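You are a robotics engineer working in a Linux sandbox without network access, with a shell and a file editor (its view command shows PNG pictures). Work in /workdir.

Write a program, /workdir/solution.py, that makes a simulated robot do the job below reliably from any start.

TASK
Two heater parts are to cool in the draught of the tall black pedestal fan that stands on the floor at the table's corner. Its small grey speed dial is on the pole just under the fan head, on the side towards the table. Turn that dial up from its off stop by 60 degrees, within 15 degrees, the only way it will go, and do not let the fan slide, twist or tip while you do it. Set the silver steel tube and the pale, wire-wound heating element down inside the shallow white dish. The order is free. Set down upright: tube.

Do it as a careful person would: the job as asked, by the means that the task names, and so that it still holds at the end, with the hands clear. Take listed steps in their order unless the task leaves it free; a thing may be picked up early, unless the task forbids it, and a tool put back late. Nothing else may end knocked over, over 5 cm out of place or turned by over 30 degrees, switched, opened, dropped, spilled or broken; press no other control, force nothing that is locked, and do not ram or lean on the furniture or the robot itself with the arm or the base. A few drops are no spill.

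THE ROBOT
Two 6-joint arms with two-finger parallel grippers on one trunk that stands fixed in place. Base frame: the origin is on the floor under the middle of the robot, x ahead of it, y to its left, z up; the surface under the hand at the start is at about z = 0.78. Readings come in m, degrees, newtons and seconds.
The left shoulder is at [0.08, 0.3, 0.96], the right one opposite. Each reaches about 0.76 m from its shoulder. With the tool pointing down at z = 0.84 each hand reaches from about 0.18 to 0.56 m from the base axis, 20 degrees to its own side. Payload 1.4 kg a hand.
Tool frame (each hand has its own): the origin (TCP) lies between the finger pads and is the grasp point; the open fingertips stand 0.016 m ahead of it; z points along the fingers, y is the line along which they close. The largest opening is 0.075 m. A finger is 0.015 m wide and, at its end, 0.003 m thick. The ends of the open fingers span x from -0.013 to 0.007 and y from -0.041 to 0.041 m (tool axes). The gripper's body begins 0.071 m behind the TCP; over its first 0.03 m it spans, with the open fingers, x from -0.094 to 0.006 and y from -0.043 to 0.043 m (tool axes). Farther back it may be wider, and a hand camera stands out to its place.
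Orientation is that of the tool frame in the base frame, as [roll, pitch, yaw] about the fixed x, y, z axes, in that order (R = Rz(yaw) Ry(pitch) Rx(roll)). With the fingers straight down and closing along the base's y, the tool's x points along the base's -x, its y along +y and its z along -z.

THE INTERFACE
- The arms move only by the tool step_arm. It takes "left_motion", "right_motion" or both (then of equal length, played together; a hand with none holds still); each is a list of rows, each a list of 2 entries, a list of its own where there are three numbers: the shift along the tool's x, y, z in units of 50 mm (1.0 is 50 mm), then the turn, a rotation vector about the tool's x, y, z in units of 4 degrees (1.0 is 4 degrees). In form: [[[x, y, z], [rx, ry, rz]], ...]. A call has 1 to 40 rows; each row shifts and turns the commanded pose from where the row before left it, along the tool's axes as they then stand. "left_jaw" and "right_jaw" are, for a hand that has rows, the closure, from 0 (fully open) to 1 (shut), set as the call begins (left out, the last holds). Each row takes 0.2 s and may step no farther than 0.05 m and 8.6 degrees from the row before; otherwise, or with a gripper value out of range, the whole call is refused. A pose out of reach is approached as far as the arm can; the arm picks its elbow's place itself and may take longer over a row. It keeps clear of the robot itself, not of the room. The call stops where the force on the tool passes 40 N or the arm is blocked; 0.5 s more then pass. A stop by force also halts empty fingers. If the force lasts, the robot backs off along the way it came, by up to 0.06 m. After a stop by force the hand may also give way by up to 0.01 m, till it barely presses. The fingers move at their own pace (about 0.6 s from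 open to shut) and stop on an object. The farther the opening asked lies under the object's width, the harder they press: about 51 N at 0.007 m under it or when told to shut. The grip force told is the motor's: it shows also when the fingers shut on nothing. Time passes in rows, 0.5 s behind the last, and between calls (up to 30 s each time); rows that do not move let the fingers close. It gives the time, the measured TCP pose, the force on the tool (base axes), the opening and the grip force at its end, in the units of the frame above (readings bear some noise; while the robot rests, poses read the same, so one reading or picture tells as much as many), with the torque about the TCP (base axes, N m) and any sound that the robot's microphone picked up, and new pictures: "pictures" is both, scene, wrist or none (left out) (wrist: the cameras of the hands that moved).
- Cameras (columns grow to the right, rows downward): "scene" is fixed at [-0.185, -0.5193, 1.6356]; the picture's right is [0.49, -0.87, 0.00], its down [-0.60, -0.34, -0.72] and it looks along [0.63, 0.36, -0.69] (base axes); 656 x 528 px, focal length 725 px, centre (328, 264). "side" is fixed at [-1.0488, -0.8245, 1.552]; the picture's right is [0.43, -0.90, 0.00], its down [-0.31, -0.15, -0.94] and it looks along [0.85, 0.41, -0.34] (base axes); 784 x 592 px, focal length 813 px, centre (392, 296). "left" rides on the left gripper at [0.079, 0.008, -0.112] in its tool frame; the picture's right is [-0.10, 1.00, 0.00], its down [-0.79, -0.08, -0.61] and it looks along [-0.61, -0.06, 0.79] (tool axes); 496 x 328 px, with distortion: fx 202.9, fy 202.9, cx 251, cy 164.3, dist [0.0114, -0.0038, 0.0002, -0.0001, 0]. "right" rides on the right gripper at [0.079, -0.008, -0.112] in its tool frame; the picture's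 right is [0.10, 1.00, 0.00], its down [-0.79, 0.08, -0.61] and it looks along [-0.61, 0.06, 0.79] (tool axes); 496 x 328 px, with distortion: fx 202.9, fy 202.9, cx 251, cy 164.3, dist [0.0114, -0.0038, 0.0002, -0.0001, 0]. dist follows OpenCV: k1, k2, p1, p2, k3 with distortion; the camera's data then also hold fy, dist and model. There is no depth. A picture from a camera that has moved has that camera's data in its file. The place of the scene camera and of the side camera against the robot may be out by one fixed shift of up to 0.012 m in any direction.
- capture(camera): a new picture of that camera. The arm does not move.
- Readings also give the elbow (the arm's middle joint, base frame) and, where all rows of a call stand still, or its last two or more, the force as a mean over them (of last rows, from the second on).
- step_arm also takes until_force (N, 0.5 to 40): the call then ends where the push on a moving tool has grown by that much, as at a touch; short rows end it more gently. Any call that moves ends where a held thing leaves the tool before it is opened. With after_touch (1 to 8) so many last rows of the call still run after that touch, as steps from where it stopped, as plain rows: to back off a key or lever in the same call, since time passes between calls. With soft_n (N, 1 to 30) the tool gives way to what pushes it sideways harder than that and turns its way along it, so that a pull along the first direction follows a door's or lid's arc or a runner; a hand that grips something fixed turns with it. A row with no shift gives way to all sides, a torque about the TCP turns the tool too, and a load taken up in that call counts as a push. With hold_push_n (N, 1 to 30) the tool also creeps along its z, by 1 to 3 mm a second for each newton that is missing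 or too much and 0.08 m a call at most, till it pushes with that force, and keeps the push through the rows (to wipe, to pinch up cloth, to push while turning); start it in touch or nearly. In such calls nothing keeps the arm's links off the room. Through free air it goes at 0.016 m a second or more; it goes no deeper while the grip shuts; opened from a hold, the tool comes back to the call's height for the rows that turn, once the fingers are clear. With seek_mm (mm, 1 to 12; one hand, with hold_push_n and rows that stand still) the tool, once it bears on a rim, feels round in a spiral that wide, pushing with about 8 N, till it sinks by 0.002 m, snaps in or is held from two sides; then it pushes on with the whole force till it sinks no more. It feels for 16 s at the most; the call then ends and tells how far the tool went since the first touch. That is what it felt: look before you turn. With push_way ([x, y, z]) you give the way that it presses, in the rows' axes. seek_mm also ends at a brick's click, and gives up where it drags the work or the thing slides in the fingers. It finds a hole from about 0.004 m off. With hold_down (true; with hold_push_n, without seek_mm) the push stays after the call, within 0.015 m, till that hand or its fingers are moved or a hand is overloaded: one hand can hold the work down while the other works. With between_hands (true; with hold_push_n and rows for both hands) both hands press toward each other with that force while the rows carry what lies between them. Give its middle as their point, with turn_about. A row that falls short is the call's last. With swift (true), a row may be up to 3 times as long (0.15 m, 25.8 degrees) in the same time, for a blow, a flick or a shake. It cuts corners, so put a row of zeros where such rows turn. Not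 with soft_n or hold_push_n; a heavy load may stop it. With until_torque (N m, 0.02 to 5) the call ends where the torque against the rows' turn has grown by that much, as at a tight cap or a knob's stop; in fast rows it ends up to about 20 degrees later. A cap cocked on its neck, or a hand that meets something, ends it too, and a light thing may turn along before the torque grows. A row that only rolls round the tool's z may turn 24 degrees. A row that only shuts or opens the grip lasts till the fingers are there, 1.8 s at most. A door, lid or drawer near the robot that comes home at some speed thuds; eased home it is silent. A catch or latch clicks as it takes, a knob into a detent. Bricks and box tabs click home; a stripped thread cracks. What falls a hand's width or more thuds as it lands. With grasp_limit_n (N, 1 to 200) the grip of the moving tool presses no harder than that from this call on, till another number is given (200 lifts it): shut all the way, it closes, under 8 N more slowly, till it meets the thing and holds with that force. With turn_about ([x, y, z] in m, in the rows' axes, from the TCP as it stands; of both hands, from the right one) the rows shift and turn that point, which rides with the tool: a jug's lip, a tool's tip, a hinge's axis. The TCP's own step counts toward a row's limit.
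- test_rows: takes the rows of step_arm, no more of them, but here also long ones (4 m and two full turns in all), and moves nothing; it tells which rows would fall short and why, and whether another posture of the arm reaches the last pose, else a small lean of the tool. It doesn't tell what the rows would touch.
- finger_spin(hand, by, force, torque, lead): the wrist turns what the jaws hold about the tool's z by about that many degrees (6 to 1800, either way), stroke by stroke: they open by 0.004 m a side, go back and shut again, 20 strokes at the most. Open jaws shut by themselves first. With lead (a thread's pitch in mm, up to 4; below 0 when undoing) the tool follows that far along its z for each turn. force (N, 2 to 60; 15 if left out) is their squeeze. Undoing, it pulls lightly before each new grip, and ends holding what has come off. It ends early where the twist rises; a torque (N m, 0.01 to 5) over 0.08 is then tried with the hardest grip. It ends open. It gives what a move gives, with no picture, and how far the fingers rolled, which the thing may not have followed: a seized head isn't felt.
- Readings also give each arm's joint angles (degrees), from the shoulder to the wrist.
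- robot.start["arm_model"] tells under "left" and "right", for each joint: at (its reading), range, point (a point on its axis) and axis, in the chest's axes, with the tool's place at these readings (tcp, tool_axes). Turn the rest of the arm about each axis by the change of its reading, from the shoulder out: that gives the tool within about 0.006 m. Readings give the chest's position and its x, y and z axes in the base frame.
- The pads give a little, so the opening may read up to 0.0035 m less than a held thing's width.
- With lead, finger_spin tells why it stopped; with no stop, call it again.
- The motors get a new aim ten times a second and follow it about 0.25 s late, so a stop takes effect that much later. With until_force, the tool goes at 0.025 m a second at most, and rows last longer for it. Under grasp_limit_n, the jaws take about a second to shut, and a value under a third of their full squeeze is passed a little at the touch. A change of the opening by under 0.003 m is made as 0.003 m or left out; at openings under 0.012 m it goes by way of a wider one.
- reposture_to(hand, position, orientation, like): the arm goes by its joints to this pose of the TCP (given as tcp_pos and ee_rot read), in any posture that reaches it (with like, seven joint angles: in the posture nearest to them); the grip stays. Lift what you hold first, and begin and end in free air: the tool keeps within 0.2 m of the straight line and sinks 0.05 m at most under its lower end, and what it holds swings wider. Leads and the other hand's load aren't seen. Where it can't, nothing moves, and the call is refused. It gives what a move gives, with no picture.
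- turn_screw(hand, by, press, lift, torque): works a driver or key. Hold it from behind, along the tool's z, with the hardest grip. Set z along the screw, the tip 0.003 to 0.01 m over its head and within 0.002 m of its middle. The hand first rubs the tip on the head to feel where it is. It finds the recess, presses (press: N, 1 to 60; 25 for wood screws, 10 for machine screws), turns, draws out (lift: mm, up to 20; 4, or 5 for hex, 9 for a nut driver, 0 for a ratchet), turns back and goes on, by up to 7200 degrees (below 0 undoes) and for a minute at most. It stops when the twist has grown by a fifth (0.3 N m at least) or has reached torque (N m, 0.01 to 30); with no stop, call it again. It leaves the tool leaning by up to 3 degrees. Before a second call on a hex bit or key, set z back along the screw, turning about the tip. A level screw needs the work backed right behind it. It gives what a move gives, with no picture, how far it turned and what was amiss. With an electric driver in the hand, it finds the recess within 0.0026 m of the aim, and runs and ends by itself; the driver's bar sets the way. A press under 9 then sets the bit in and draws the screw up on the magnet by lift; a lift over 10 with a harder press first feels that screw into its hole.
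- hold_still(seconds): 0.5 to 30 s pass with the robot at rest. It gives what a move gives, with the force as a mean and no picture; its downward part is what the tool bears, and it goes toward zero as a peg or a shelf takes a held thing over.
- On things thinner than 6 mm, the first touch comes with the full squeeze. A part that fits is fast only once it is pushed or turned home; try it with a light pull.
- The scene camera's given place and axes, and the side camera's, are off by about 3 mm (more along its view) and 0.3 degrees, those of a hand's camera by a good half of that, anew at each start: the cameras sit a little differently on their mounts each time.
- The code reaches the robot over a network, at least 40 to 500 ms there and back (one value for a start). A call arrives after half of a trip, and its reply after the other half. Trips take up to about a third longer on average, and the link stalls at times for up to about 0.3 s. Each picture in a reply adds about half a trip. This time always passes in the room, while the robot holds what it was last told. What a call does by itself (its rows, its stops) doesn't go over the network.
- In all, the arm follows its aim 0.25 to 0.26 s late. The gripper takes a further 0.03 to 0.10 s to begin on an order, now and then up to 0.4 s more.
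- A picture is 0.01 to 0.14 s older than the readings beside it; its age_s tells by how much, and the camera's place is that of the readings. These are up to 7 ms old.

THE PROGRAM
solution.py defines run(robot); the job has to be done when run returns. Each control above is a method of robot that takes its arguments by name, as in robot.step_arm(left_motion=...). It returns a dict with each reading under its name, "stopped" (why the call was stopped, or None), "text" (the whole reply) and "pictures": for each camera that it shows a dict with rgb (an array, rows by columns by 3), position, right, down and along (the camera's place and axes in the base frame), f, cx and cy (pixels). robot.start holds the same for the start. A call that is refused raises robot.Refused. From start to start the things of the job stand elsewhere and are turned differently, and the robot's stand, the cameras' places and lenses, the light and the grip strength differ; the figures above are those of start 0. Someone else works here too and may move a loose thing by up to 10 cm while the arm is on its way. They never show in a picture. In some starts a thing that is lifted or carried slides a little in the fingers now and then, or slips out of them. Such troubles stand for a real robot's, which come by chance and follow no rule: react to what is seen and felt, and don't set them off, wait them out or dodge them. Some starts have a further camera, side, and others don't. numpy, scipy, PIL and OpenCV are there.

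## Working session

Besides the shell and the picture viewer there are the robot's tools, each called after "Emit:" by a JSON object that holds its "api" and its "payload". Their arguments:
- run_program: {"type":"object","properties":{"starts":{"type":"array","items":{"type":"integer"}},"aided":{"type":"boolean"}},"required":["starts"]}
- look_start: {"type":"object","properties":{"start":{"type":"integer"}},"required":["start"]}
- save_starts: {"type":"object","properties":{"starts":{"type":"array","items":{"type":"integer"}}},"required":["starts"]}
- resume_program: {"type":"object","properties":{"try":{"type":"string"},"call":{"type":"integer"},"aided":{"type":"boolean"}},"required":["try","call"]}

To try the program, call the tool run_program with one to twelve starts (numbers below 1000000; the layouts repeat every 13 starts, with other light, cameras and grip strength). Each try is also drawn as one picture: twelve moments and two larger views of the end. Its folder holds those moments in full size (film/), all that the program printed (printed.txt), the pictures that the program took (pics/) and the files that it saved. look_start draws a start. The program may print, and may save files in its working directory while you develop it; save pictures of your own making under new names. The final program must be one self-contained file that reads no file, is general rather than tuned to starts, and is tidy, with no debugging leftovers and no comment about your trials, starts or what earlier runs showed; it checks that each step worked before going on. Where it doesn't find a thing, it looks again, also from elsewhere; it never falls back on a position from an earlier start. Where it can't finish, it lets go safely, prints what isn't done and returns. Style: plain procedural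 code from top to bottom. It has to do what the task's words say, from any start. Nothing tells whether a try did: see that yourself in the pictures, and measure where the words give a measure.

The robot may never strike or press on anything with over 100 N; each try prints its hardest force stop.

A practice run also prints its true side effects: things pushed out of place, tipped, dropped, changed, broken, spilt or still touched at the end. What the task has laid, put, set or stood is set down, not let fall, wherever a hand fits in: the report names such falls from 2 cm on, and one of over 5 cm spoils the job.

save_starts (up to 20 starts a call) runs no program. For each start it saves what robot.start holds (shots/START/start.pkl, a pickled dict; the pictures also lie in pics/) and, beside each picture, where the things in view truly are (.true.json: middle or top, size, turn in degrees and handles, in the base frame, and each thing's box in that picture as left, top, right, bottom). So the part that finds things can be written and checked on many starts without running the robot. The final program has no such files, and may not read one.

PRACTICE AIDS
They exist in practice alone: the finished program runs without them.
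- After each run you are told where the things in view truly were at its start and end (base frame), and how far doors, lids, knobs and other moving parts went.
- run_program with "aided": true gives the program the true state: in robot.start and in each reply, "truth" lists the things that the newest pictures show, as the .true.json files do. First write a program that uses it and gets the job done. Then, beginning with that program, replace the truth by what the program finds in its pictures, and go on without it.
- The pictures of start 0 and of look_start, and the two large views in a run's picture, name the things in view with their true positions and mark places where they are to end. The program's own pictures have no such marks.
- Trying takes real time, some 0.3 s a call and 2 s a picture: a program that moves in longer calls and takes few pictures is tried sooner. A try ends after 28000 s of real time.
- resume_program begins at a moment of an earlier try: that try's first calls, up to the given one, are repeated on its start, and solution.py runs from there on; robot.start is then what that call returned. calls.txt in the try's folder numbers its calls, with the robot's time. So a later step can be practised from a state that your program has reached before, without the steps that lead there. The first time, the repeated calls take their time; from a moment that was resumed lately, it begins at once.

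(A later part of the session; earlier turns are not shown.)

```bash
cd /workdir; cat src/p1*.py
```

```text
import numpy as np
import cv2
from scipy.sparse import csr_matrix
from scipy.sparse.csgraph import dijkstra
from scipy.spatial import cKDTree
from scipy.spatial.transform import Rotation

# ---------------------------------------------------------------- geometry

X, Y, Z = np.eye(3)
TABLE_Z = 0.78


def turn(axis, angle):
    """Rotation matrices about a unit axis; the angle (degrees) may be an array."""
    a = np.radians(np.asarray(angle, float))[..., None, None]
    k = np.cross(np.eye(3), axis)
    return np.eye(3) + np.sin(a) * k + (1 - np.cos(a)) * (k @ k)


def frame(rot, pos):
    rot, pos = np.asarray(rot, float), np.asarray(pos, float)
    out = np.zeros(np.broadcast_shapes(rot.shape[:-2], pos.shape[:-1]) + (4, 4))
    out[..., :3, :3], out[..., :3, 3], out[..., 3, 3] = rot, pos, 1
    return out


def shift(pos):
    return frame(np.eye(3), pos)


def flat(x, y, yaw, z=TABLE_Z):
    """The frame of something that stands on a level surface."""
    return frame(turn(Z, yaw), np.stack(np.broadcast_arrays(x, y, z), -1))


def inverse(pose):
    rot = np.swapaxes(pose[..., :3, :3], -1, -2)
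    return frame(rot, -(rot @ pose[..., :3, 3:])[..., 0])


def carry(pose, points):
    return points @ np.swapaxes(pose[..., :3, :3], -1, -2) + pose[..., None, :3, 3]


def rotvec(rot):
    return Rotation.from_matrix(rot).as_rotvec()


def rotmat(vec):
    return Rotation.from_rotvec(vec).as_matrix()


def yaw_of(pose):
    return np.degrees(np.arctan2(pose[..., 1, 0], pose[..., 0, 0]))


def unit(v):
    return v / np.maximum(np.linalg.norm(v, axis=-1, keepdims=True), 1e-12)


def between(a, b, s):
    """Poses at the fractions s of the straight way from a to b."""
    s = np.asarray(s, float)[:, None]
    vec = rotvec(a[:3, :3].T @ b[:3, :3])
    return frame(a[:3, :3] @ rotmat(s * vec), a[:3, 3] + s * (b[:3, 3] - a[:3, 3]))


def apart(a, b):
    """Distance (m) and angle (degrees) between poses."""
    cos = ((a[..., :3, :3] * b[..., :3, :3]).sum((-1, -2)) - 1) / 2
    return np.linalg.norm(a[..., :3, 3] - b[..., :3, 3], axis=-1), np.degrees(np.arccos(np.clip(cos, -1, 1)))


def combos(*values):
    return [g.ravel() for g in np.meshgrid(*values, indexing="ij")]


# ---------------------------------------------------------------- the arms

HANDS = ("right", "left")
SIDE = {"right": -1, "left": 1}
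UPPER_ARM, FOREARM, FOREARM_OFFSET, WRIST_LINK = 0.264, 0.245, 0.06, 0.074
WRIST_TO_TCP = np.array([0.044, 0, 0.1663])
JOINT_LOW = np.array([-145, -88, 14, -88, -88, -118.0])
JOINT_HIGH = np.array([145, 118, 175, 88, 88, 118.0])
FULL_OPENING = 0.075


def arm_base(hand):
    return np.array([0.06, 0.3 * SIDE[hand], 0.96])


def link_frames(hand, q):
    """Frames of upper arm, forearm, wrist link and tool for joint angles q (the right arm's signs)."""
    q = np.moveaxis(np.asarray(q, float), -1, 0)
    upper = frame(turn(Z, q[0]), arm_base(hand)) @ frame(turn(Y, q[1]), 0.02 * X)
    fore = upper @ frame(turn(Y, q[2]), UPPER_ARM * Z)
    wrist = fore @ frame(turn(Y, q[3]), FOREARM * Z - FOREARM_OFFSET * X) @ shift(WRIST_LINK * Z)
    tool = wrist @ frame(turn(X, q[4]) @ turn(Z, q[5]), 0 * Z) @ shift(WRIST_TO_TCP)
    return upper, fore, wrist, tool


def joint_margin(q):
    """How many degrees the joints keep from their limits and from a tight fold (below 0: out of reach)."""
    fold = np.maximum(q[..., 1] + 15, 140 - q[..., 2])
    return np.minimum(np.minimum(q - JOINT_LOW, JOINT_HIGH - q).min(-1), fold)


def solve_joints(hand, pose):
    """The joint angles for tool poses."""
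    rot = pose[..., :3, :3]
    w = pose[..., :3, 3] - rot @ WRIST_TO_TCP - arm_base(hand)
    q1 = np.degrees(np.arctan2(w[..., 1], w[..., 0]))
    m = turn(Z, -q1) @ rot
    pitch = np.arctan2(m[..., 0, 2], m[..., 2, 2]) % (2 * np.pi)
    out = np.hypot(w[..., 0], w[..., 1]) - 0.02 - WRIST_LINK * np.sin(pitch)
    up = w[..., 2] - WRIST_LINK * np.cos(pitch)
    fore = np.hypot(FOREARM, FOREARM_OFFSET)
    bend = np.arccos(np.clip((out ** 2 + up ** 2 - UPPER_ARM ** 2 - fore ** 2) / (2 * UPPER_ARM * fore), -1, 1))
    q2 = np.arctan2(out, up) - np.arctan2(fore * np.sin(bend), UPPER_ARM + fore * np.cos(bend))
    q3 = bend + np.arctan2(FOREARM_OFFSET, FOREARM)
    return np.degrees(np.stack([np.radians(q1), q2, q3, pitch - q2 - q3, -np.arcsin(np.clip(m[..., 1, 2], -1, 1)),
                                np.arctan2(m[..., 1, 0], m[..., 1, 1])], -1))


def beads(a, b, n):
    return np.linspace(np.array(a, float), np.array(b, float), n)


def hand_balls(hand, opening):
    """Balls (x, y, z, radius) in the tool frame that cover the gripper."""
    balls = [beads([-0.044, 0, -0.1, 0.034], [-0.044, 0, -0.166, 0.036], 3),
             beads([0.0, 0.008 * SIDE[hand], -0.12, 0.009], [0.06, 0.008 * SIDE[hand], -0.124, 0.009], 4),
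             [[0.087, 0.008 * SIDE[hand], -0.122, 0.018]]]
    for s in (-1, 1):
        y = opening / 2
        balls += [beads([-0.005, s * 0.031, -0.076, 0.015], [-0.082, s * 0.031, -0.076, 0.015], 4),
                  beads([-0.003, s * (y + 0.012), -0.066, 0.013], [-0.082, s * (y + 0.012), -0.066, 0.013], 4),
                  beads([0.003, s * (y + 0.001), 0.013, 0.003], [-0.002, s * (y + 0.009), -0.046, 0.01], 7),
                  beads([-0.006, s * (y + 0.001), 0.011, 0.003], [-0.058, s * (y + 0.009), -0.048, 0.01], 7)]
    return np.vstack(balls + [[[-0.005, 0, -0.076, 0.015], [-0.082, 0, -0.076, 0.015]]])


LINK_BALLS = (beads([0, 0, 0.05, 0.045], [0, 0, UPPER_ARM, 0.052], 5),
              beads([-FOREARM_OFFSET, 0, 0.03, 0.05], [-FOREARM_OFFSET, 0, FOREARM, 0.042], 6),
              np.array([[-0.03, 0, -0.05, 0.036], [-0.04, 0, 0, 0.036], [-0.07, 0, 0, 0.038]]))


def body_balls(hand, q, opening, load=None):
    """Centres and radii of the balls that cover an arm, its gripper and its load."""
    tool_balls = hand_balls(hand, opening) if load is None else np.vstack([hand_balls(hand, opening), load])
    parts = LINK_BALLS + (tool_balls,)
    centres = [carry(f, b[:, :3]) for f, b in zip(link_frames(hand, q), parts)]
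    return np.concatenate(centres, -2), np.concatenate([b[:, 3] for b in parts])


# ---------------------------------------------------------------- obstacles: (shape, frame, half sizes, extra room)

DIAL_Z, DIAL_OUT, DIAL_RADIUS, DIAL_HALF = 0.955, 0.049, 0.0137, 0.0048
POLE_RADIUS, HEAD_Z, CAGE_OUT, CAGE_RADIUS = 0.0167, 1.171, 0.2, 0.29
TUBE_RADIUS, FOOT_RADIUS, TUBE_HEIGHT = 0.0177, 0.0195, 0.0955
ELEMENT_HALF = np.array([0.05, 0.0155, 0.0155])
BENCH_WIDTH, POST = 0.367, ([0.078, -0.36, 0], [0.122, -0.315, 1.2])
END_FOR_END = frame(turn(Y, 180), TUBE_HEIGHT * Z)
DISH_HALF, DISH_HEIGHT, DISH_WALL, DISH_FLOOR = np.array([0.095, 0.075]), 0.034, 0.0095, 0.004


def block(pose, low, high, room=0.0):
    low, high = np.array(low, float), np.array(high, float)
    return "block", pose @ shift((low + high) / 2), (high - low) / 2, room


def rod(pose, radius, low, high, room=0.0):
    return "rod", pose @ shift((low + high) / 2 * Z), np.array([radius, radius, (high - low) / 2]), room


def object_obstacles(name, pose, room):
    """The fan's frame is on the floor under the pole, with x the way that it blows. The bench's is at the corner of its
    top, with x along the edge that faces the fan. A loose thing's is in the middle of its underside."""
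    if name == "fan":
        head = pose @ frame(turn(Y, 90), HEAD_Z * Z)
        return [rod(pose, POLE_RADIUS, 0, HEAD_Z, room), block(pose, [-0.02, -0.02, 0.91], [0.02, 0.02, 1.0], room + 0.01),
                rod(head, 0.0675, -0.115, 0.12, room), ("cage", *rod(head, CAGE_RADIUS, CAGE_OUT - 0.08, CAGE_OUT + 0.08, room)[1:])]
    if name == "bench":
        return [block(pose, [0, -1.2, -0.8], [2.5, 0, 0]), block(pose, *POST, room),
                block(pose, [0, -0.9, 0.48], [2.5, -0.327, 0.55], room)]
    if name == "tube":
        return [rod(pose, TUBE_RADIUS + 0.001, 0, TUBE_HEIGHT, room)]
    if name == "element":
        return [block(pose, -ELEMENT_HALF * [1, 1, 0], ELEMENT_HALF * [1, 1, 2], room)]
    (a, b), w, h = DISH_HALF, DISH_WALL, DISH_HEIGHT
    return [block(pose, [-a, -b, 0], [a, w - b, h], room), block(pose, [-a, b - w, 0], [a, b, h], room),
            block(pose, [-a, -b, 0], [w - a, b, h], room), block(pose, [a - w, -b, 0], [a, b, h], room)]


def thing_balls(name):
    """Balls that cover a part, in its own frame."""
    if name == "tube":
        return beads([0, 0, 0.017, 0.021], [0, 0, TUBE_HEIGHT - 0.015, 0.02], 5)
    return beads([-0.036, 0, ELEMENT_HALF[2], 0.02], [0.036, 0, ELEMENT_HALF[2], 0.02], 5)


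def lying(name, slope=0):
    """A part's frame when it lies along x with its middle over the origin, at this slope with its low end on the ground."""
    length, radius, down = (TUBE_HEIGHT, FOOT_RADIUS, TUBE_HEIGHT / 2) if name == "tube" else ELEMENT_HALF * [2, 1, 1]
    height = length / 2 * np.abs(np.sin(np.radians(slope))) + radius * np.cos(np.radians(slope))
    on_side = turn(Z, 90) @ turn(X, 90) if name == "tube" else np.eye(3)
    return frame(turn(Y, slope) @ on_side, np.multiply.outer(height, Z)) @ shift(-down * Z)


def toppled(name, poses):
    return name == "tube" and np.all(poses[..., 2, 2] < 0.95)


def wall_gap(poses, name):
    """How far a part keeps inside the walls, at these poses in the dish's frame."""
    shape = lathe((FOOT_RADIUS, 0), (TUBE_RADIUS, TUBE_HEIGHT)) if name == "tube" else rectangle(*ELEMENT_HALF)
    return (DISH_HALF - DISH_WALL - np.abs(carry(poses, shape)[..., :2])).min((-1, -2))


def arm_obstacles(hand, q, room):
    upper, fore, wrist, tool = link_frames(hand, q)
    return [rod(upper, 0.052, -0.05, UPPER_ARM + 0.05, room), block(wrist, [-0.1, -0.04, -0.1], [0.01, 0.04, 0.04], room),
            rod(fore @ shift(-FOREARM_OFFSET * X), 0.05, -0.02, FOREARM + 0.04, room),
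            block(tool, [-0.095, -0.06, -0.2], [0.1, 0.06, 0.016], room)]


DECK = block(np.eye(4), [-0.1, -0.43, 0.81], [0.155, 0.43, 0.87], 0.005)
MAST = rod(shift([-0.02, 0, 0]), 0.05, 0, 1.7, 0.02)


def distance(obstacle, points):
    shape, pose, half, room = obstacle
    x, y, z = np.abs(np.tensordot(pose[:3, :3], points - pose[:3, 3], (0, -1)))
    if shape == "block":
        beyond = [x - half[0], y - half[1], z - half[2]]
    else:
        radius = np.sqrt(x * x + y * y)
        depth = half[2] if shape == "rod" else np.interp(radius, [0.145, 0.235, 0.29], [0.08, 0.062, 0.02])
        beyond = [radius - half[0], z - depth]
    return np.sqrt(sum(np.maximum(d, 0) ** 2 for d in beyond)) + np.minimum(np.max(beyond, 0), 0) - room


def gap(obstacles, centres, radii, most=0.05):
    """The least distance between sets of balls and the obstacles, counted up to a limit."""
    points, sizes = centres.reshape(-1, 3), np.broadcast_to(radii, centres.shape[:-1]).ravel()
    columns, margins = np.ascontiguousarray(points.T, np.float32), (sizes + most).astype(np.float32)
    least = np.full(len(points), most)
    for obstacle in obstacles:
        _, pose, half, room = obstacle
        bounds = zip(columns, pose[:3, 3].tolist(), (np.abs(pose[:3, :3]) @ half + room).tolist())
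        near = np.flatnonzero(np.all([np.abs(c - middle) - extent < margins for c, middle, extent in bounds], 0))
        least[near] = np.minimum(least[near], distance(obstacle, points[near]) - sizes[near])
    return least.reshape(centres.shape[:-1]).min(-1)


def clearance(hand, q, opening, obstacles, load=None):
    return gap(obstacles, *body_balls(hand, q, opening, load))


def plan_joint_path(hand, start, goal, opening, obstacles, load=None, wish=0.03):
    """Tool poses along a clear way through joint space, found in a random road map; None if there is none."""
    weight, ends = np.array([1, 1, 0.8, 0.5, 0.4, 0.25]) / 120, np.array([start, goal])
    end_gaps = clearance(hand, ends, opening, obstacles, load)
    least = min(end_gaps.min() - 0.002, 0.005)

    def best_route(nodes, i, j, checks):
        way = np.linspace(nodes[i], nodes[j], checks + 2)[1:-1]
        free = clearance(hand, way, opening, obstacles, load)
        crowding = (np.maximum(1 - free / wish, 0) ** 2).mean(0)
        cost = 0.005 + np.linalg.norm((nodes[i] - nodes[j]) * weight, axis=-1) * (1 + 10 * crowding)
        clear = (free.min(0) > least) & (joint_margin(way).min(0) > -3)
        graph = csr_matrix((cost[clear], (i[clear], j[clear])), (len(nodes), len(nodes)))
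        before, route = dijkstra(graph, False, len(nodes) - 1, True)[1], [0]
        while before[route[-1]] >= 0:
            route.append(before[route[-1]])
        return nodes[route] if len(route) > 1 else None

    direct, rng = np.linspace(start, goal, 40), np.random.default_rng(0)
    enough = np.clip(np.linspace(*end_gaps, 40) - 0.003, least, wish)
    if np.all(clearance(hand, direct, opening, obstacles, load) > enough) and joint_margin(direct).min() > -3:
        return link_frames(hand, direct)[3]
    for count in (250, 500, 800):
        nodes = start + rng.uniform(-0.3, 1.3, (6 * count, 1)).clip(0, 1) * (goal - start)
        nodes += rng.normal(size=nodes.shape) * rng.uniform(3, 35, (len(nodes), 1)) * [0.5, 1, 1, 1, 1, 1]
        nodes = nodes[(joint_margin(nodes) > 8) & (nodes[:, 2] > 40)]
        nodes = nodes[clearance(hand, nodes, opening, obstacles, load) > least + 0.01]
        nodes = np.vstack([start, nodes[:count], goal])
        j = cKDTree(nodes * weight).query(nodes * weight, min(12, len(nodes)))[1]
        pairs = np.unique(np.sort(np.c_[np.repeat(j[:, 0], j.shape[1] - 1), j[:, 1:].ravel()], 1), axis=0)
        route = best_route(nodes, *pairs.T, 4)
        if route is not None:
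            route = best_route(route, *np.triu_indices(len(route), 1), 40)
        if route is not None:
            return link_frames(hand, np.vstack([np.linspace(a, b, 30) for a, b in zip(route, route[1:])]))[3]
    return None
```

```bash
cd /workdir; cat src/p2*.py
```

```text
# ---------------------------------------------------------------- what is believed
# One Gaussian holds the place (x, y, yaw, z, pitch, roll) of each object, the pose error of each fixed camera, and for
# each arm its joint offsets, its joint slack, a shift of the whole arm, and the error of its camera's mount.

PARTS = ("element", "tube")
THINGS = ("dish",) + PARTS
OBJECTS = ("bench", "fan") + THINGS
SIZES = {"right": 21, "left": 21, "scene": 6, "side": 6, **dict.fromkeys(OBJECTS, 6)}
SLOT = {name: np.arange(end - size, end) for (name, size), end in zip(SIZES.items(), np.cumsum(list(SIZES.values())))}
SLACK = np.array([0.2, 0.3, 0.35, 0.55, 0.45, 0.35])


def read_pose(reply, hand):
    rot = Rotation.from_euler("xyz", reply[hand + "_ee_rot"], degrees=True).as_matrix()
    return frame(rot, reply[hand + "_tcp_pos"])


def first_belief(reply):
    """The arms read best where they start: there the shift of the whole arm cancels the joint offsets."""
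    spread = np.eye(sum(SIZES.values()))
    for name in ("scene", "side"):
        spread[SLOT[name], SLOT[name]] = [0.005] * 3 + [0.007] * 3
    for hand in HANDS:
        slot = SLOT[hand]
        spread[slot, slot] = np.r_[0.8, 0.5, 0.6, 1.8, 2.8, 2.8, SLACK, [0.002] * 3, [0.003] * 3, [0.0015] * 3]
        q = solve_joints(hand, read_pose(reply, hand))
        tips = link_frames(hand, q + np.vstack([np.zeros(6), np.eye(6)]))[3][:, :3, 3]
        spread[slot[12:15]] -= (tips[1:] - tips[0]).T @ spread[slot[:6]]
    return np.zeros(len(spread)), spread @ spread.T


def true_pose(state, hand, reading):
    """Where the tool really is when it reads as this pose."""
    error = state[..., SLOT[hand]]
    q = solve_joints(hand, reading) + error[..., :6] + error[..., 6:12]
    return shift(error[..., 12:15]) @ link_frames(hand, q)[3]


def reading_joints(state, hand, pose):
    """What the joints read when the tool really is at this pose."""
    error = state[SLOT[hand]]
    return solve_joints(hand, shift(-error[12:15]) @ pose) - error[:6] - error[6:12]


def pose_of(values):
    x, y, yaw, z, pitch, roll = np.moveaxis(values, -1, 0)
    return flat(x, y, yaw, z) @ frame(turn(Y, pitch) @ turn(X, roll), 0 * Z)


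def values_of(pose):
    (x, y, z), (a, b, c) = np.moveaxis(pose[..., :3, 3], -1, 0), np.moveaxis(pose[..., 2, :3], -1, 0)
    return np.stack([x, y, yaw_of(pose), z, *np.degrees([np.arctan2(-a, np.hypot(b, c)), np.arctan2(b, c)])], -1)


def place_of(state, name):
    return pose_of(state[..., SLOT[name]])


def camera_of(state, view):
    error = state[..., SLOT[view["name"]][-6:]]
    camera = view["camera"] @ frame(rotmat(error[..., :3]), error[..., 3:])
    if view["name"] not in HANDS:
        return camera
    return true_pose(state, view["name"], view["reading"]) @ inverse(view["reading"]) @ camera


def assume(belief, slot, mean, spread, modes=None):
    """A belief in which these entries are started afresh; each row of modes is a way they may vary together."""
    state, cov = belief[0].copy(), belief[1].copy()
    state[slot], cov[slot], cov[:, slot] = mean, 0, 0
    cov[np.ix_(slot, slot)] = np.diag(np.square(spread)) + (0 if modes is None else modes.T @ modes)
    return state, cov


def loosen(belief, slot, keep, spread):
    """A belief in which these entries have wandered: they keep a share of their value and gain some doubt."""
    state, cov = belief[0].copy(), belief[1].copy()
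    state[slot] *= keep
    cov[slot] *= keep
    cov[:, slot] *= keep
    cov[slot, slot] += np.square(spread)
    return state, cov


# ---------------------------------------------------------------- pictures


def project(view, camera, points):
    """Pixels of points; those behind or far beside the lens land outside the picture."""
    p = carry(inverse(camera), points)
    xy = p[..., :2] / np.maximum(p[..., 2:], 0.005)
    r = np.minimum(xy[..., :1] ** 2 + xy[..., 1:] ** 2, 3)
    return xy * (1 + view["dist"][0] * r + view["dist"][1] * r * r) * view["focal"] + view["centre"]


def sample(image, pixels):
    """Interpolated picture values at pixels of any array shape; zero outside."""
    points = np.clip(pixels, -9, 9999).reshape(-1, 2).astype(np.float32)
    grid = np.pad(points, ((0, 512 - len(points) % 512), (0, 0))).reshape(-1, 512, 2)
    values = cv2.remap(image, grid, None, cv2.INTER_LINEAR).reshape(grid.shape[0] * 512, -1)
    return values[:len(points)].reshape(pixels.shape[:-1] + image.shape[2:])


def corners(low, high):
    return np.stack(combos(*zip(low, high)), -1).astype(float)


def cover(view, pose, points, grow=3):
    """Mark as hidden the part of the picture that the convex body with these corners takes up."""
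    pixels = np.clip(project(view, view["camera"], carry(pose, points)), -4000, 4000)
    hull = cv2.convexHull(pixels.round().astype(np.int32))
    cv2.fillConvexPoly(view["free"], hull, 0)
    cv2.polylines(view["free"], [hull], True, 0, 2 * grow + 1)


def camera_frame(picture):
    axes = np.array([picture[k] for k in ("right", "down", "along")]).T
    return frame(Rotation.from_matrix(axes).as_matrix(), picture["position"])


def make_view(reply, name):
    """A picture (as logarithms, so that light does not matter) with its camera, and with the robot masked out."""
    picture = reply["pictures"][name]
    rgb = picture["rgb"].astype(np.float32)
    view = {"name": name, "camera": camera_frame(picture), "dist": picture.get("dist", (0, 0)),
            "centre": np.array([picture["cx"], picture["cy"]]),
            "focal": np.array([picture["f"], picture.get("fy", picture["f"])]),
            "image": np.log(cv2.GaussianBlur(rgb, (0, 0), 0.6) + 10), "evidence": None,
            "free": np.pad(np.ones(np.subtract(rgb.shape[:2], 4), np.float32), 2)}
    if name in HANDS:
        tool = view["reading"] = read_pose(reply, name)
        half = reply[name + "_width"] / 2
        finger = np.vstack([corners([-0.006, half, 0.015], [0.007, half + 0.003, 0.015]),
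                            corners([-0.08, half, -0.075], [0.009, half + 0.022, -0.061])])
        for body in (finger, finger * [1, -1, 1], corners([-0.094, -0.046, -0.09], [0.009, 0.046, -0.061])):
            cover(view, tool, body)
        return view
    cover(view, DECK[1], corners(-DECK[2], DECK[2]), 1)
    for hand in HANDS:
        centres, radii = body_balls(hand, solve_joints(hand, read_pose(reply, hand)), reply[hand + "_width"])
        sizes = picture["f"] * (radii + 0.004) / np.maximum(carry(inverse(view["camera"]), centres)[:, 2], 0.1)
        for pixel, size in zip(np.clip(project(view, view["camera"], centres), -4000, 4000), sizes):
            cv2.circle(view["free"], pixel.astype(int).tolist(), int(size), 0, -1)
    return view


# ---------------------------------------------------------------- edge models
# A model gives, for an eye in the object's frame, one row for each point on an edge: its place, the edge's
# direction, and what lies to the left of it as the eye sees it (1: the brighter side, -1: the darker, 0: either).


def circle(radius, z, count=24):
    a = np.linspace(0, 2 * np.pi, count, endpoint=False)
    return np.stack([radius * np.cos(a), radius * np.sin(a), np.full(count, z)], -1)


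def rectangle(a, b, z):
    return np.array([[-a, -b, z], [a, -b, z], [a, b, z], [-a, b, z]])


def lathe(*rings):
    return np.vstack([circle(radius, z) for radius, z in rings])


def facing(points, height):
    """Points turned from about z to about x, at this height."""
    return points[:, [2, 0, 1]] + height * Z


def trace(path, sign, step, closed=True):
    path = np.vstack([path, path[:1]] if closed else [path])
    way = np.r_[0, np.cumsum(np.linalg.norm(np.diff(path, axis=0), axis=1))]
    count = max(int(round(way[-1] / step)), 1)
    marks = (np.arange(count) + 0.5) / count * way[-1]
    points = np.stack([np.interp(marks, way, c) for c in path.T], -1)
    return np.c_[points, unit(np.diff(path, axis=0))[np.searchsorted(way, marks) - 1], np.full(count, sign)]


def outline(points, eye, sign, step, along=None):
    """The silhouette of a convex body, with the body to its left; if an axis is given, only the parts along it."""
    ahead = unit(points.mean(0) - eye)
    right = unit(np.cross(ahead, [0.3, 0.2, 1]))
    rays = (points - eye) / np.maximum((points - eye) @ ahead, 0.005)[:, None]
    plane = np.stack([rays @ right, rays @ np.cross(right, ahead)], -1).astype(np.float32)
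    edges = trace(points[cv2.convexHull(plane, returnPoints=False)[:, 0]], sign, step)
    return edges if along is None else edges[np.abs(edges[:, 3:6] @ along) > 0.9]


def fan_edges(eye):
    box = np.vstack([corners(-half, half) for half in [0.03, 0.03, 0.055] - 0.008 * (1 - np.eye(3))]) + DIAL_Z * Z
    motor = facing(lathe((0.055, -0.115), (0.0675, -0.071), (0.0675, 0.1), (0.052, 0.115)), HEAD_Z)
    edges = [outline(lathe((POLE_RADIUS, 0.1), (POLE_RADIUS, 0.88)), eye, -1, 0.025, Z),
             outline(lathe((POLE_RADIUS, 1.02), (POLE_RADIUS, 1.07)), eye, -1, 0.012, Z),
             trace(circle(0.2, 0.017), 0, 0.045), outline(box, eye, -1, 0.007), outline(motor, eye, -1, 0.02)]
    sight = eye - [DIAL_OUT, 0, DIAL_Z]
    if np.linalg.norm(sight) < 0.35:
        rims = [(DIAL_RADIUS - inset, DIAL_OUT + s * (DIAL_HALF - 0.002 + inset)) for s in (-1, 1) for inset in (0, 0.002)]
        edges.append(outline(facing(lathe(*rims), DIAL_Z), eye, 0, 0.002))
        if unit(sight)[0] > 0.1:
            for centre in circle(0.0256, 0, 6)[:4]:
                edges.append(trace(facing(rectangle(0.0099, 0.0054, 0.0316) + centre, DIAL_Z), 1, 0.004))
    else:
        for side in (1, -1):
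            hoop = trace(facing(circle(CAGE_RADIUS - 0.002, CAGE_OUT - 0.002, 90), HEAD_Z), side, 0.05)
            hoop[:, :3] += side * 0.004 * unit(np.cross(eye - hoop[:, :3], hoop[:, 3:6]))
            edges.append(hoop)
    return np.vstack(edges)


def bench_edges(eye):
    rim = np.array([[0, -BENCH_WIDTH, 0], [0, 0, 0], [0.9, 0, 0]])
    edges = [trace(rim, -1, 0.015, False), outline(corners(*POST).clip(max=0.3), eye, 0, 0.04, Z)]
    for side, outward, depth in ((rim[:2], -X, 0.028), (rim[1:], Y, 0.068)):
        if eye @ outward > 0.3 * eye[2]:
            edges.append(trace(side - depth * Z, -1, 0.03, False))
    return np.vstack(edges)


def dish_edges(eye):
    foot = trace(rectangle(*(DISH_HALF - 0.006), 0), 1, 0.016)
    foot = foot[(np.cross(foot[:, 3:6], Z) * unit(eye - foot[:, :3])).sum(1) > 0.35]
    return np.vstack([trace(rectangle(*DISH_HALF, DISH_HEIGHT), 1, 0.01),
                      trace(rectangle(*(DISH_HALF - DISH_WALL), DISH_HEIGHT), -1, 0.01), foot])


def tube_edges(eye, fallen=False):
    """The steel mirrors what is round it: from afar it looks dark, and lying down its flanks do."""
    close = np.linalg.norm(eye) < 0.25
    body, rings = outline(lathe((TUBE_RADIUS, 0.004 * (not fallen)), (TUBE_RADIUS, TUBE_HEIGHT)), eye, 0, 0.005), []
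    body[:, 6] = -1 * (np.abs(body[:, 5]) > 0.9 if fallen else not close)
    if eye[2] > TUBE_HEIGHT + 0.02:
        body, rings = body[body[:, 2] < TUBE_HEIGHT - 0.003], [trace(circle(TUBE_RADIUS - 0.0009, TUBE_HEIGHT), -1, 0.004)]
    if eye[2] < -0.02:
        body, rings = body[body[:, 2] > 0.003], [trace(circle(TUBE_RADIUS - 0.0009, 0), 1, 0.004)]
    if close and not fallen:
        rings.append(outline(lathe((FOOT_RADIUS, 0.0005), (FOOT_RADIUS, 0.003)), eye, 0, 0.005))
    return np.vstack([body] + rings)


def element_edges(eye):
    middle = ELEMENT_HALF[2] * Z
    edges = [outline(corners([-0.042, -0.0142, -0.0142], [0.042, 0.0142, 0.0142]) + middle, eye, 0, 0.006, X)]
    for side in turn(X, [0, 90, 180, 270]):
        if unit((eye - middle) * [0.35, 1, 1]) @ side[:, 2] > 0.55:
            coil = trace(rectangle(0.038, 0.009, 0.0095) @ side.T + middle, -1, 0.006)
            plates = trace(rectangle(0.0417, 0.012, 0.0155) @ side.T + middle, -1, 0.003)
            edges += [coil[np.abs(coil[:, 3]) > 0.9], plates[np.abs(plates[:, 3]) < 0.1]]
    if np.linalg.norm(eye) < 0.25:
        whole = outline(corners([-0.0497, -0.0149, -0.0149], [0.0497, 0.0149, 0.0149]) + middle, eye, 0, 0.004)
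        edges.append(whole[np.abs(whole[:, 0]) > 0.043])
    return np.vstack(edges)


def model_of(name, pose):
    if toppled(name, pose):
        return lambda eye: tube_edges(eye, True)
    return {"fan": fan_edges, "bench": bench_edges, "dish": dish_edges, "tube": tube_edges, "element": element_edges}[name]


DARK_SPOTS = {"tube": lathe((0.008, TUBE_HEIGHT), (0.012, TUBE_HEIGHT)),
              "element": np.stack(combos(np.linspace(-0.033, 0.033, 12), *[[-0.004, 0.004]] * 2), -1) + ELEMENT_HALF[2] * Z}


# ---------------------------------------------------------------- fitting the models to pictures


def edge_pixels(view, eye, edges):
    """Where the edge points lie in the picture and the direction to their left; eye: the camera in their frame."""
    pixels = project(view, eye, edges[:, :3])
    along = unit(project(view, eye, edges[:, :3] + 0.001 * edges[:, 3:6]) - pixels)
    return pixels, np.stack([along[..., 1], -along[..., 0]], -1)


def find_edges(view, eye, edges, reach):
    """For each edge point: its pixel and normal, how far along the normal an edge lies, and how clear that is."""
    pixels, normals = edge_pixels(view, eye, edges)
    marks = np.arange(-reach - 1.5, reach + 1.6, 0.5)
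    line = pixels[:, None] + marks[:, None] * normals[:, None]
    beside = normals[:, None, ::-1] * [1, -1]
    colours = sum(sample(view["image"], line + k * beside) for k in (-1, 0, 1)) / 3
    step, sign = colours[:, 4:] - colours[:, :-4], edges[:, 6:]
    strength = np.where(sign == 0, np.hypot(step.mean(-1), 2 * step.std(-1)), step.mean(-1) * sign)
    strength *= sample(view["free"], line[:, 2:-2]) > 0.99
    marks, left, middle, right = marks[3:-3], strength[:, :-2], strength[:, 1:-1], strength[:, 2:]
    peaks = np.where((middle > left) & (middle >= right), np.tanh(middle / 0.11), 0)
    rows, best = np.arange(len(edges)), np.argmax(peaks * np.exp(-(marks / reach) ** 2), 1)
    a, b, c = left[rows, best], middle[rows, best], right[rows, best]
    offsets = marks[best] + 0.25 * (a - c) / np.minimum(a - 2 * b + c, -1e-9)
    return pixels, normals, np.clip(offsets, -reach, reach), np.maximum(peaks[rows, best], 0)


def obstacles_of(state, names, room):
    return [obstacle for name in names for obstacle in object_obstacles(name, place_of(state, name), room)]


def in_sight(view, camera, points, shades):
    """Which points are in the picture and hidden neither by the robot nor by these obstacles."""
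    seen = sample(view["free"], project(view, camera, points)) > 0.99
    rays = camera[:3, 3] - points[seen, None]
    steps = np.r_[np.arange(0.008, 0.1, 0.008), np.arange(0.1, 1.3, 0.025)][:, None]
    rays = points[seen, None] + unit(rays) * np.minimum(steps, np.linalg.norm(rays, axis=-1, keepdims=True))
    seen[seen] = np.all([distance(obstacle, rays).min(1) > -0.001 for obstacle in [DECK] + shades], 0)
    return seen


def visible_edges(state, view, name, known):
    camera, pose = camera_of(state, view), place_of(state, name)
    edges = model_of(name, pose)((inverse(pose) @ camera)[:3, 3])
    pixels = project(view, camera, carry(pose, edges[:, :3]))
    edges = edges[np.unique(np.c_[pixels // 2, edges[:, 6]], axis=0, return_index=True)[1]]
    shades = obstacles_of(state, known, -0.002)
    if name == "fan":
        shades = [obstacle for obstacle in shades if obstacle[0] != "cage"]
        shades.append(rod(pose @ frame(turn(Y, 90), DIAL_Z * Z), DIAL_RADIUS - 0.002, DIAL_OUT - 0.003, DIAL_OUT + 0.003))
    return edges[in_sight(view, camera, carry(pose, edges[:, :3]), shades)]


def unexplained(state, view, known):
    """The picture with the edges of these objects masked out, so that they cannot be taken for something else."""
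    free = view["free"].copy()
    for name in known:
        edges, eye = visible_edges(state, view, name, known), eyes_of(state, view, name)
        ends = edges[:, None, :3] + edges[:, None, 3:6] * [[-0.008], [0.008]]
        cv2.polylines(free, project(view, eye, ends).round().astype(np.int32), False, 0, 3)
    return {**view, "free": free, "evidence": None}


def darkness(state, views, name, known):
    """How much darker than the bench around it the tube's bore or the element's coil looks, where it shows best."""
    pose, shades, options = place_of(state, name), obstacles_of(state, known, -0.002), [(0, 0)]
    for view in views:
        camera, shades_of_grey = camera_of(state, view), []
        for points in (carry(pose, DARK_SPOTS[name]), carry(pose, lathe((0.06, 0), (0.075, 0)))):
            points = points[in_sight(view, camera, points, shades)]
            shades_of_grey.append(sample(view["image"], project(view, camera, points)).mean(-1))
        dark, pale = shades_of_grey
        if len(dark) > 15 and len(pale) > 5:
            options.append((len(dark) / np.linalg.norm((camera - pose)[:3, 3]), np.percentile(pale, 75) - np.median(dark)))
    return max(options)[1]


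def groove_depth(state, view, top):
    """How clearly the tube's streaks break off and come back just before an end, as they do at the bead round its foot."""
    eye = (END_FOR_END if top else np.eye(4)) @ eyes_of(state, view, "tube")
    along, around = np.arange(-0.006, 0.025, 0.0005), np.degrees(np.arctan2(eye[1, 3], eye[0, 3])) + np.arange(-65, 66, 5)
    pixels = project(view, eye, turn(Z, around) @ X * TUBE_RADIUS + along[:, None, None] * Z)
    if eye[2, 3] < 0 or sample(view["free"], pixels).mean() < 0.9:
        return 0
    grey = np.exp(sample(view["image"], pixels).mean(-1))
    grey -= grey.mean(1, keepdims=True)
    streaks = grey[along > 0.012].mean(0)
    like = np.clip(grey @ streaks / (streaks @ streaks + 1), 0, 1)
    banks = np.minimum(np.maximum.accumulate(like), np.maximum.accumulate(like[::-1])[::-1])
    return (banks - like)[along < 0.012].max()


def evidence_maps(view):
    """Half-size maps of how much an edge of each direction and kind stands out, for 5 tolerances."""
    image, maps = cv2.pyrDown(view["image"]), []
    gx, gy = cv2.Sobel(image, cv2.CV_32F, 1, 0) / 4, cv2.Sobel(image, cv2.CV_32F, 0, 1) / 4
    for a in np.arange(16) * np.pi / 8:
        across, along = gx * np.cos(a) + gy * np.sin(a), gy * np.cos(a) - gx * np.sin(a)
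        skew = 2 * np.sqrt((along ** 2).mean(-1))
        maps.append([across.mean(-1) - skew, np.sqrt((across ** 2).mean(-1)) - skew])
    maps = np.tanh(np.maximum(np.array(maps, np.float32), 0) / 0.1).reshape((32,) + image.shape[:2])
    free = cv2.erode(view["free"], np.ones((3, 3)))[::2, ::2]
    levels = []
    for size in (1, 3, 5, 9, 15):
        kernel = cv2.getStructuringElement(cv2.MORPH_ELLIPSE, (size, size))
        spread = np.array([cv2.blur(cv2.dilate(m * free, kernel), (size, size)) for m in maps])
        spread = spread.reshape((16, 2) + free.shape)
        levels.append((100 * free * (spread - 0.7 * spread.mean(0) - 0.2)).astype(np.int8))
    return np.array(levels)


def match(view, model, eyes, metres, pixels, most=50):
    """Scores for many poses of the camera in an object's frame, with a tolerance in metres plus pixels."""
    if view["evidence"] is None:
        view["evidence"] = evidence_maps(view)
    height, width = view["evidence"].shape[-2:]
    scores, groups = np.zeros(len(eyes)), np.round(unit(eyes[:, :3, 3]) * 5) @ [1, 11, 121]
    for group in np.unique(groups):
        members = np.flatnonzero(groups == group)
        edges = model(eyes[members, :3, 3].mean(0))
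        edges = edges[::len(edges) // most + 1]
        spots, normals = edge_pixels(view, eyes[members], edges)
        ranges = np.linalg.norm(edges[:, :3] - eyes[members, None, :3, 3], axis=-1)
        level = np.searchsorted([1.5, 3, 6, 11], pixels + metres * view["focal"][0] / ranges)
        way = np.round(np.arctan2(normals[..., 1], normals[..., 0]) * 8 / np.pi).astype(int) + 8 * (edges[:, 6] < 0)
        u, v = np.moveaxis(np.clip(spots / 2 + 0.5, 0, [width - 1, height - 1]).astype(int), -1, 0)
        scores[members] = view["evidence"][level, way % 16, (edges[:, 6] == 0) * 1, v, u].mean(1) / 100
    return scores


def eyes_of(states, view, name):
    return inverse(place_of(states, name)) @ camera_of(states, view)


def refine(belief, state, views, names, known, reaches=(6, 4, 3, 2, 2)):
    """Fit the edges from this state on. Returns the new belief, a score, and each object's (found, visible) edges."""
    mean, cov = belief
    prior, nudges = np.linalg.inv(cov), 0.01 * np.sqrt(np.diag(cov))
    for index, reach in enumerate(reaches):
        if index in (0, 2):
            parts = [(view, name, visible_edges(state, view, name, known)) for view in views for name in names]
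        hessian, pull, tally = prior.copy(), prior @ (mean - state), {name: np.zeros(2) for name in names}
        for view, name, edges in parts:
            if len(edges) < 4:
                continue
            slot = np.r_[SLOT[view["name"]], SLOT[name]]
            pixels, normals, offsets, clear = find_edges(view, eyes_of(state, view, name), edges, reach)
            moved = project(view, eyes_of(state + np.diag(nudges)[slot], view, name), edges[:, :3])
            slopes = ((moved - pixels) * normals).sum(-1) / nudges[slot, None]
            weights = clear / (1 + (3 * offsets / reach) ** 2) * min(0.6, 40 / len(edges))
            hessian[np.ix_(slot, slot)] += slopes * weights @ slopes.T
            pull[slot] += slopes @ (weights * offsets)
            showing = 0.7 if toppled(name, place_of(state, name)) else 1
            tally[name] += (clear * np.exp(-(offsets / 1.5) ** 2)).sum(), showing * len(edges)
        state = state + np.linalg.solve(hessian, pull)
    score = sum(found - 0.3 * visible for found, visible in tally.values()) - (state - mean) @ prior @ (state - mean)
    return (state, np.linalg.inv(hessian)), score, tally


def align(belief, views, names, known, hints=()):
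    """Search the likely states for the one that fits the pictures best, and refine it."""
    rng, (mean, cov) = np.random.default_rng(0), belief
    root, draws = np.linalg.cholesky(cov), np.zeros((1, len(mean)))
    for width, tolerance in ((1.1, 7), (0.4, 4), (0.2, 2)):
        draws = np.vstack([draws, np.repeat(draws, 600 // len(draws), 0) + width * rng.normal(size=(600, len(mean)))])
        states = mean + draws @ root.T
        scores = sum(match(view, model_of(name, place_of(mean, name)), eyes_of(states, view, name), 0, tolerance, 90)
                     for view in views for name in names)
        draws = draws[np.argsort(-scores)[:20]]
    starts = [mean, *hints, *(mean + draws[:2] @ root.T)]
    return max((refine(belief, start, views, names, known) for start in starts), key=lambda fit: fit[1])


def search(belief, views, name, places, step, swing, count=4):
    """The best few distinct places for an object, from a grid with these steps (m, degrees). What shows well in one
    picture counts for more than what shows poorly in all."""
    (state, cov), rng = belief, np.random.default_rng(0)
    states = state + rng.normal(size=(30, len(state))) @ np.linalg.cholesky(cov).T
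    doubts = [0.8 * view["focal"][0] * np.linalg.norm(camera_of(states, view)[:, :3, 2].std(0)) for view in views]

    def score(places, metres):
        total = 0
        for view, doubt in zip(views, doubts):
            eyes = inverse(pose_of(places)) @ camera_of(state, view)
            fit = match(view, model_of(name, pose_of(places[0])), eyes, metres, doubt)
            if name in DARK_SPOTS and not toppled(name, pose_of(places[0])):
                grey = view["image"].mean(-1)
                dark = (np.percentile(grey, 90) - grey).clip(0.1, 1).astype(np.float32) * view["free"]
                fit = (fit + 0.1) * sample(dark, project(view, eyes, DARK_SPOTS[name][::5])).mean(1)
            total = total + fit * np.abs(fit)
        return total

    scores, found = score(places, 0.6 * step), []
    for _ in range(3 * count):
        best = places[np.argmax(scores)]
        scores[np.linalg.norm(places[:, :2] - best[:2], axis=1) < 1.6 * step] *= 0.35
        near = best + rng.uniform(-1, 1, (150, 6)) * [step, step, swing, 0, 0, 0]
        near_scores = score(near, 0.15 * step)
        found.append((near_scores.max(), near[np.argmax(near_scores)]))
    return [place for _, place in sorted(found, key=lambda f: -f[0])[:count]]
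```

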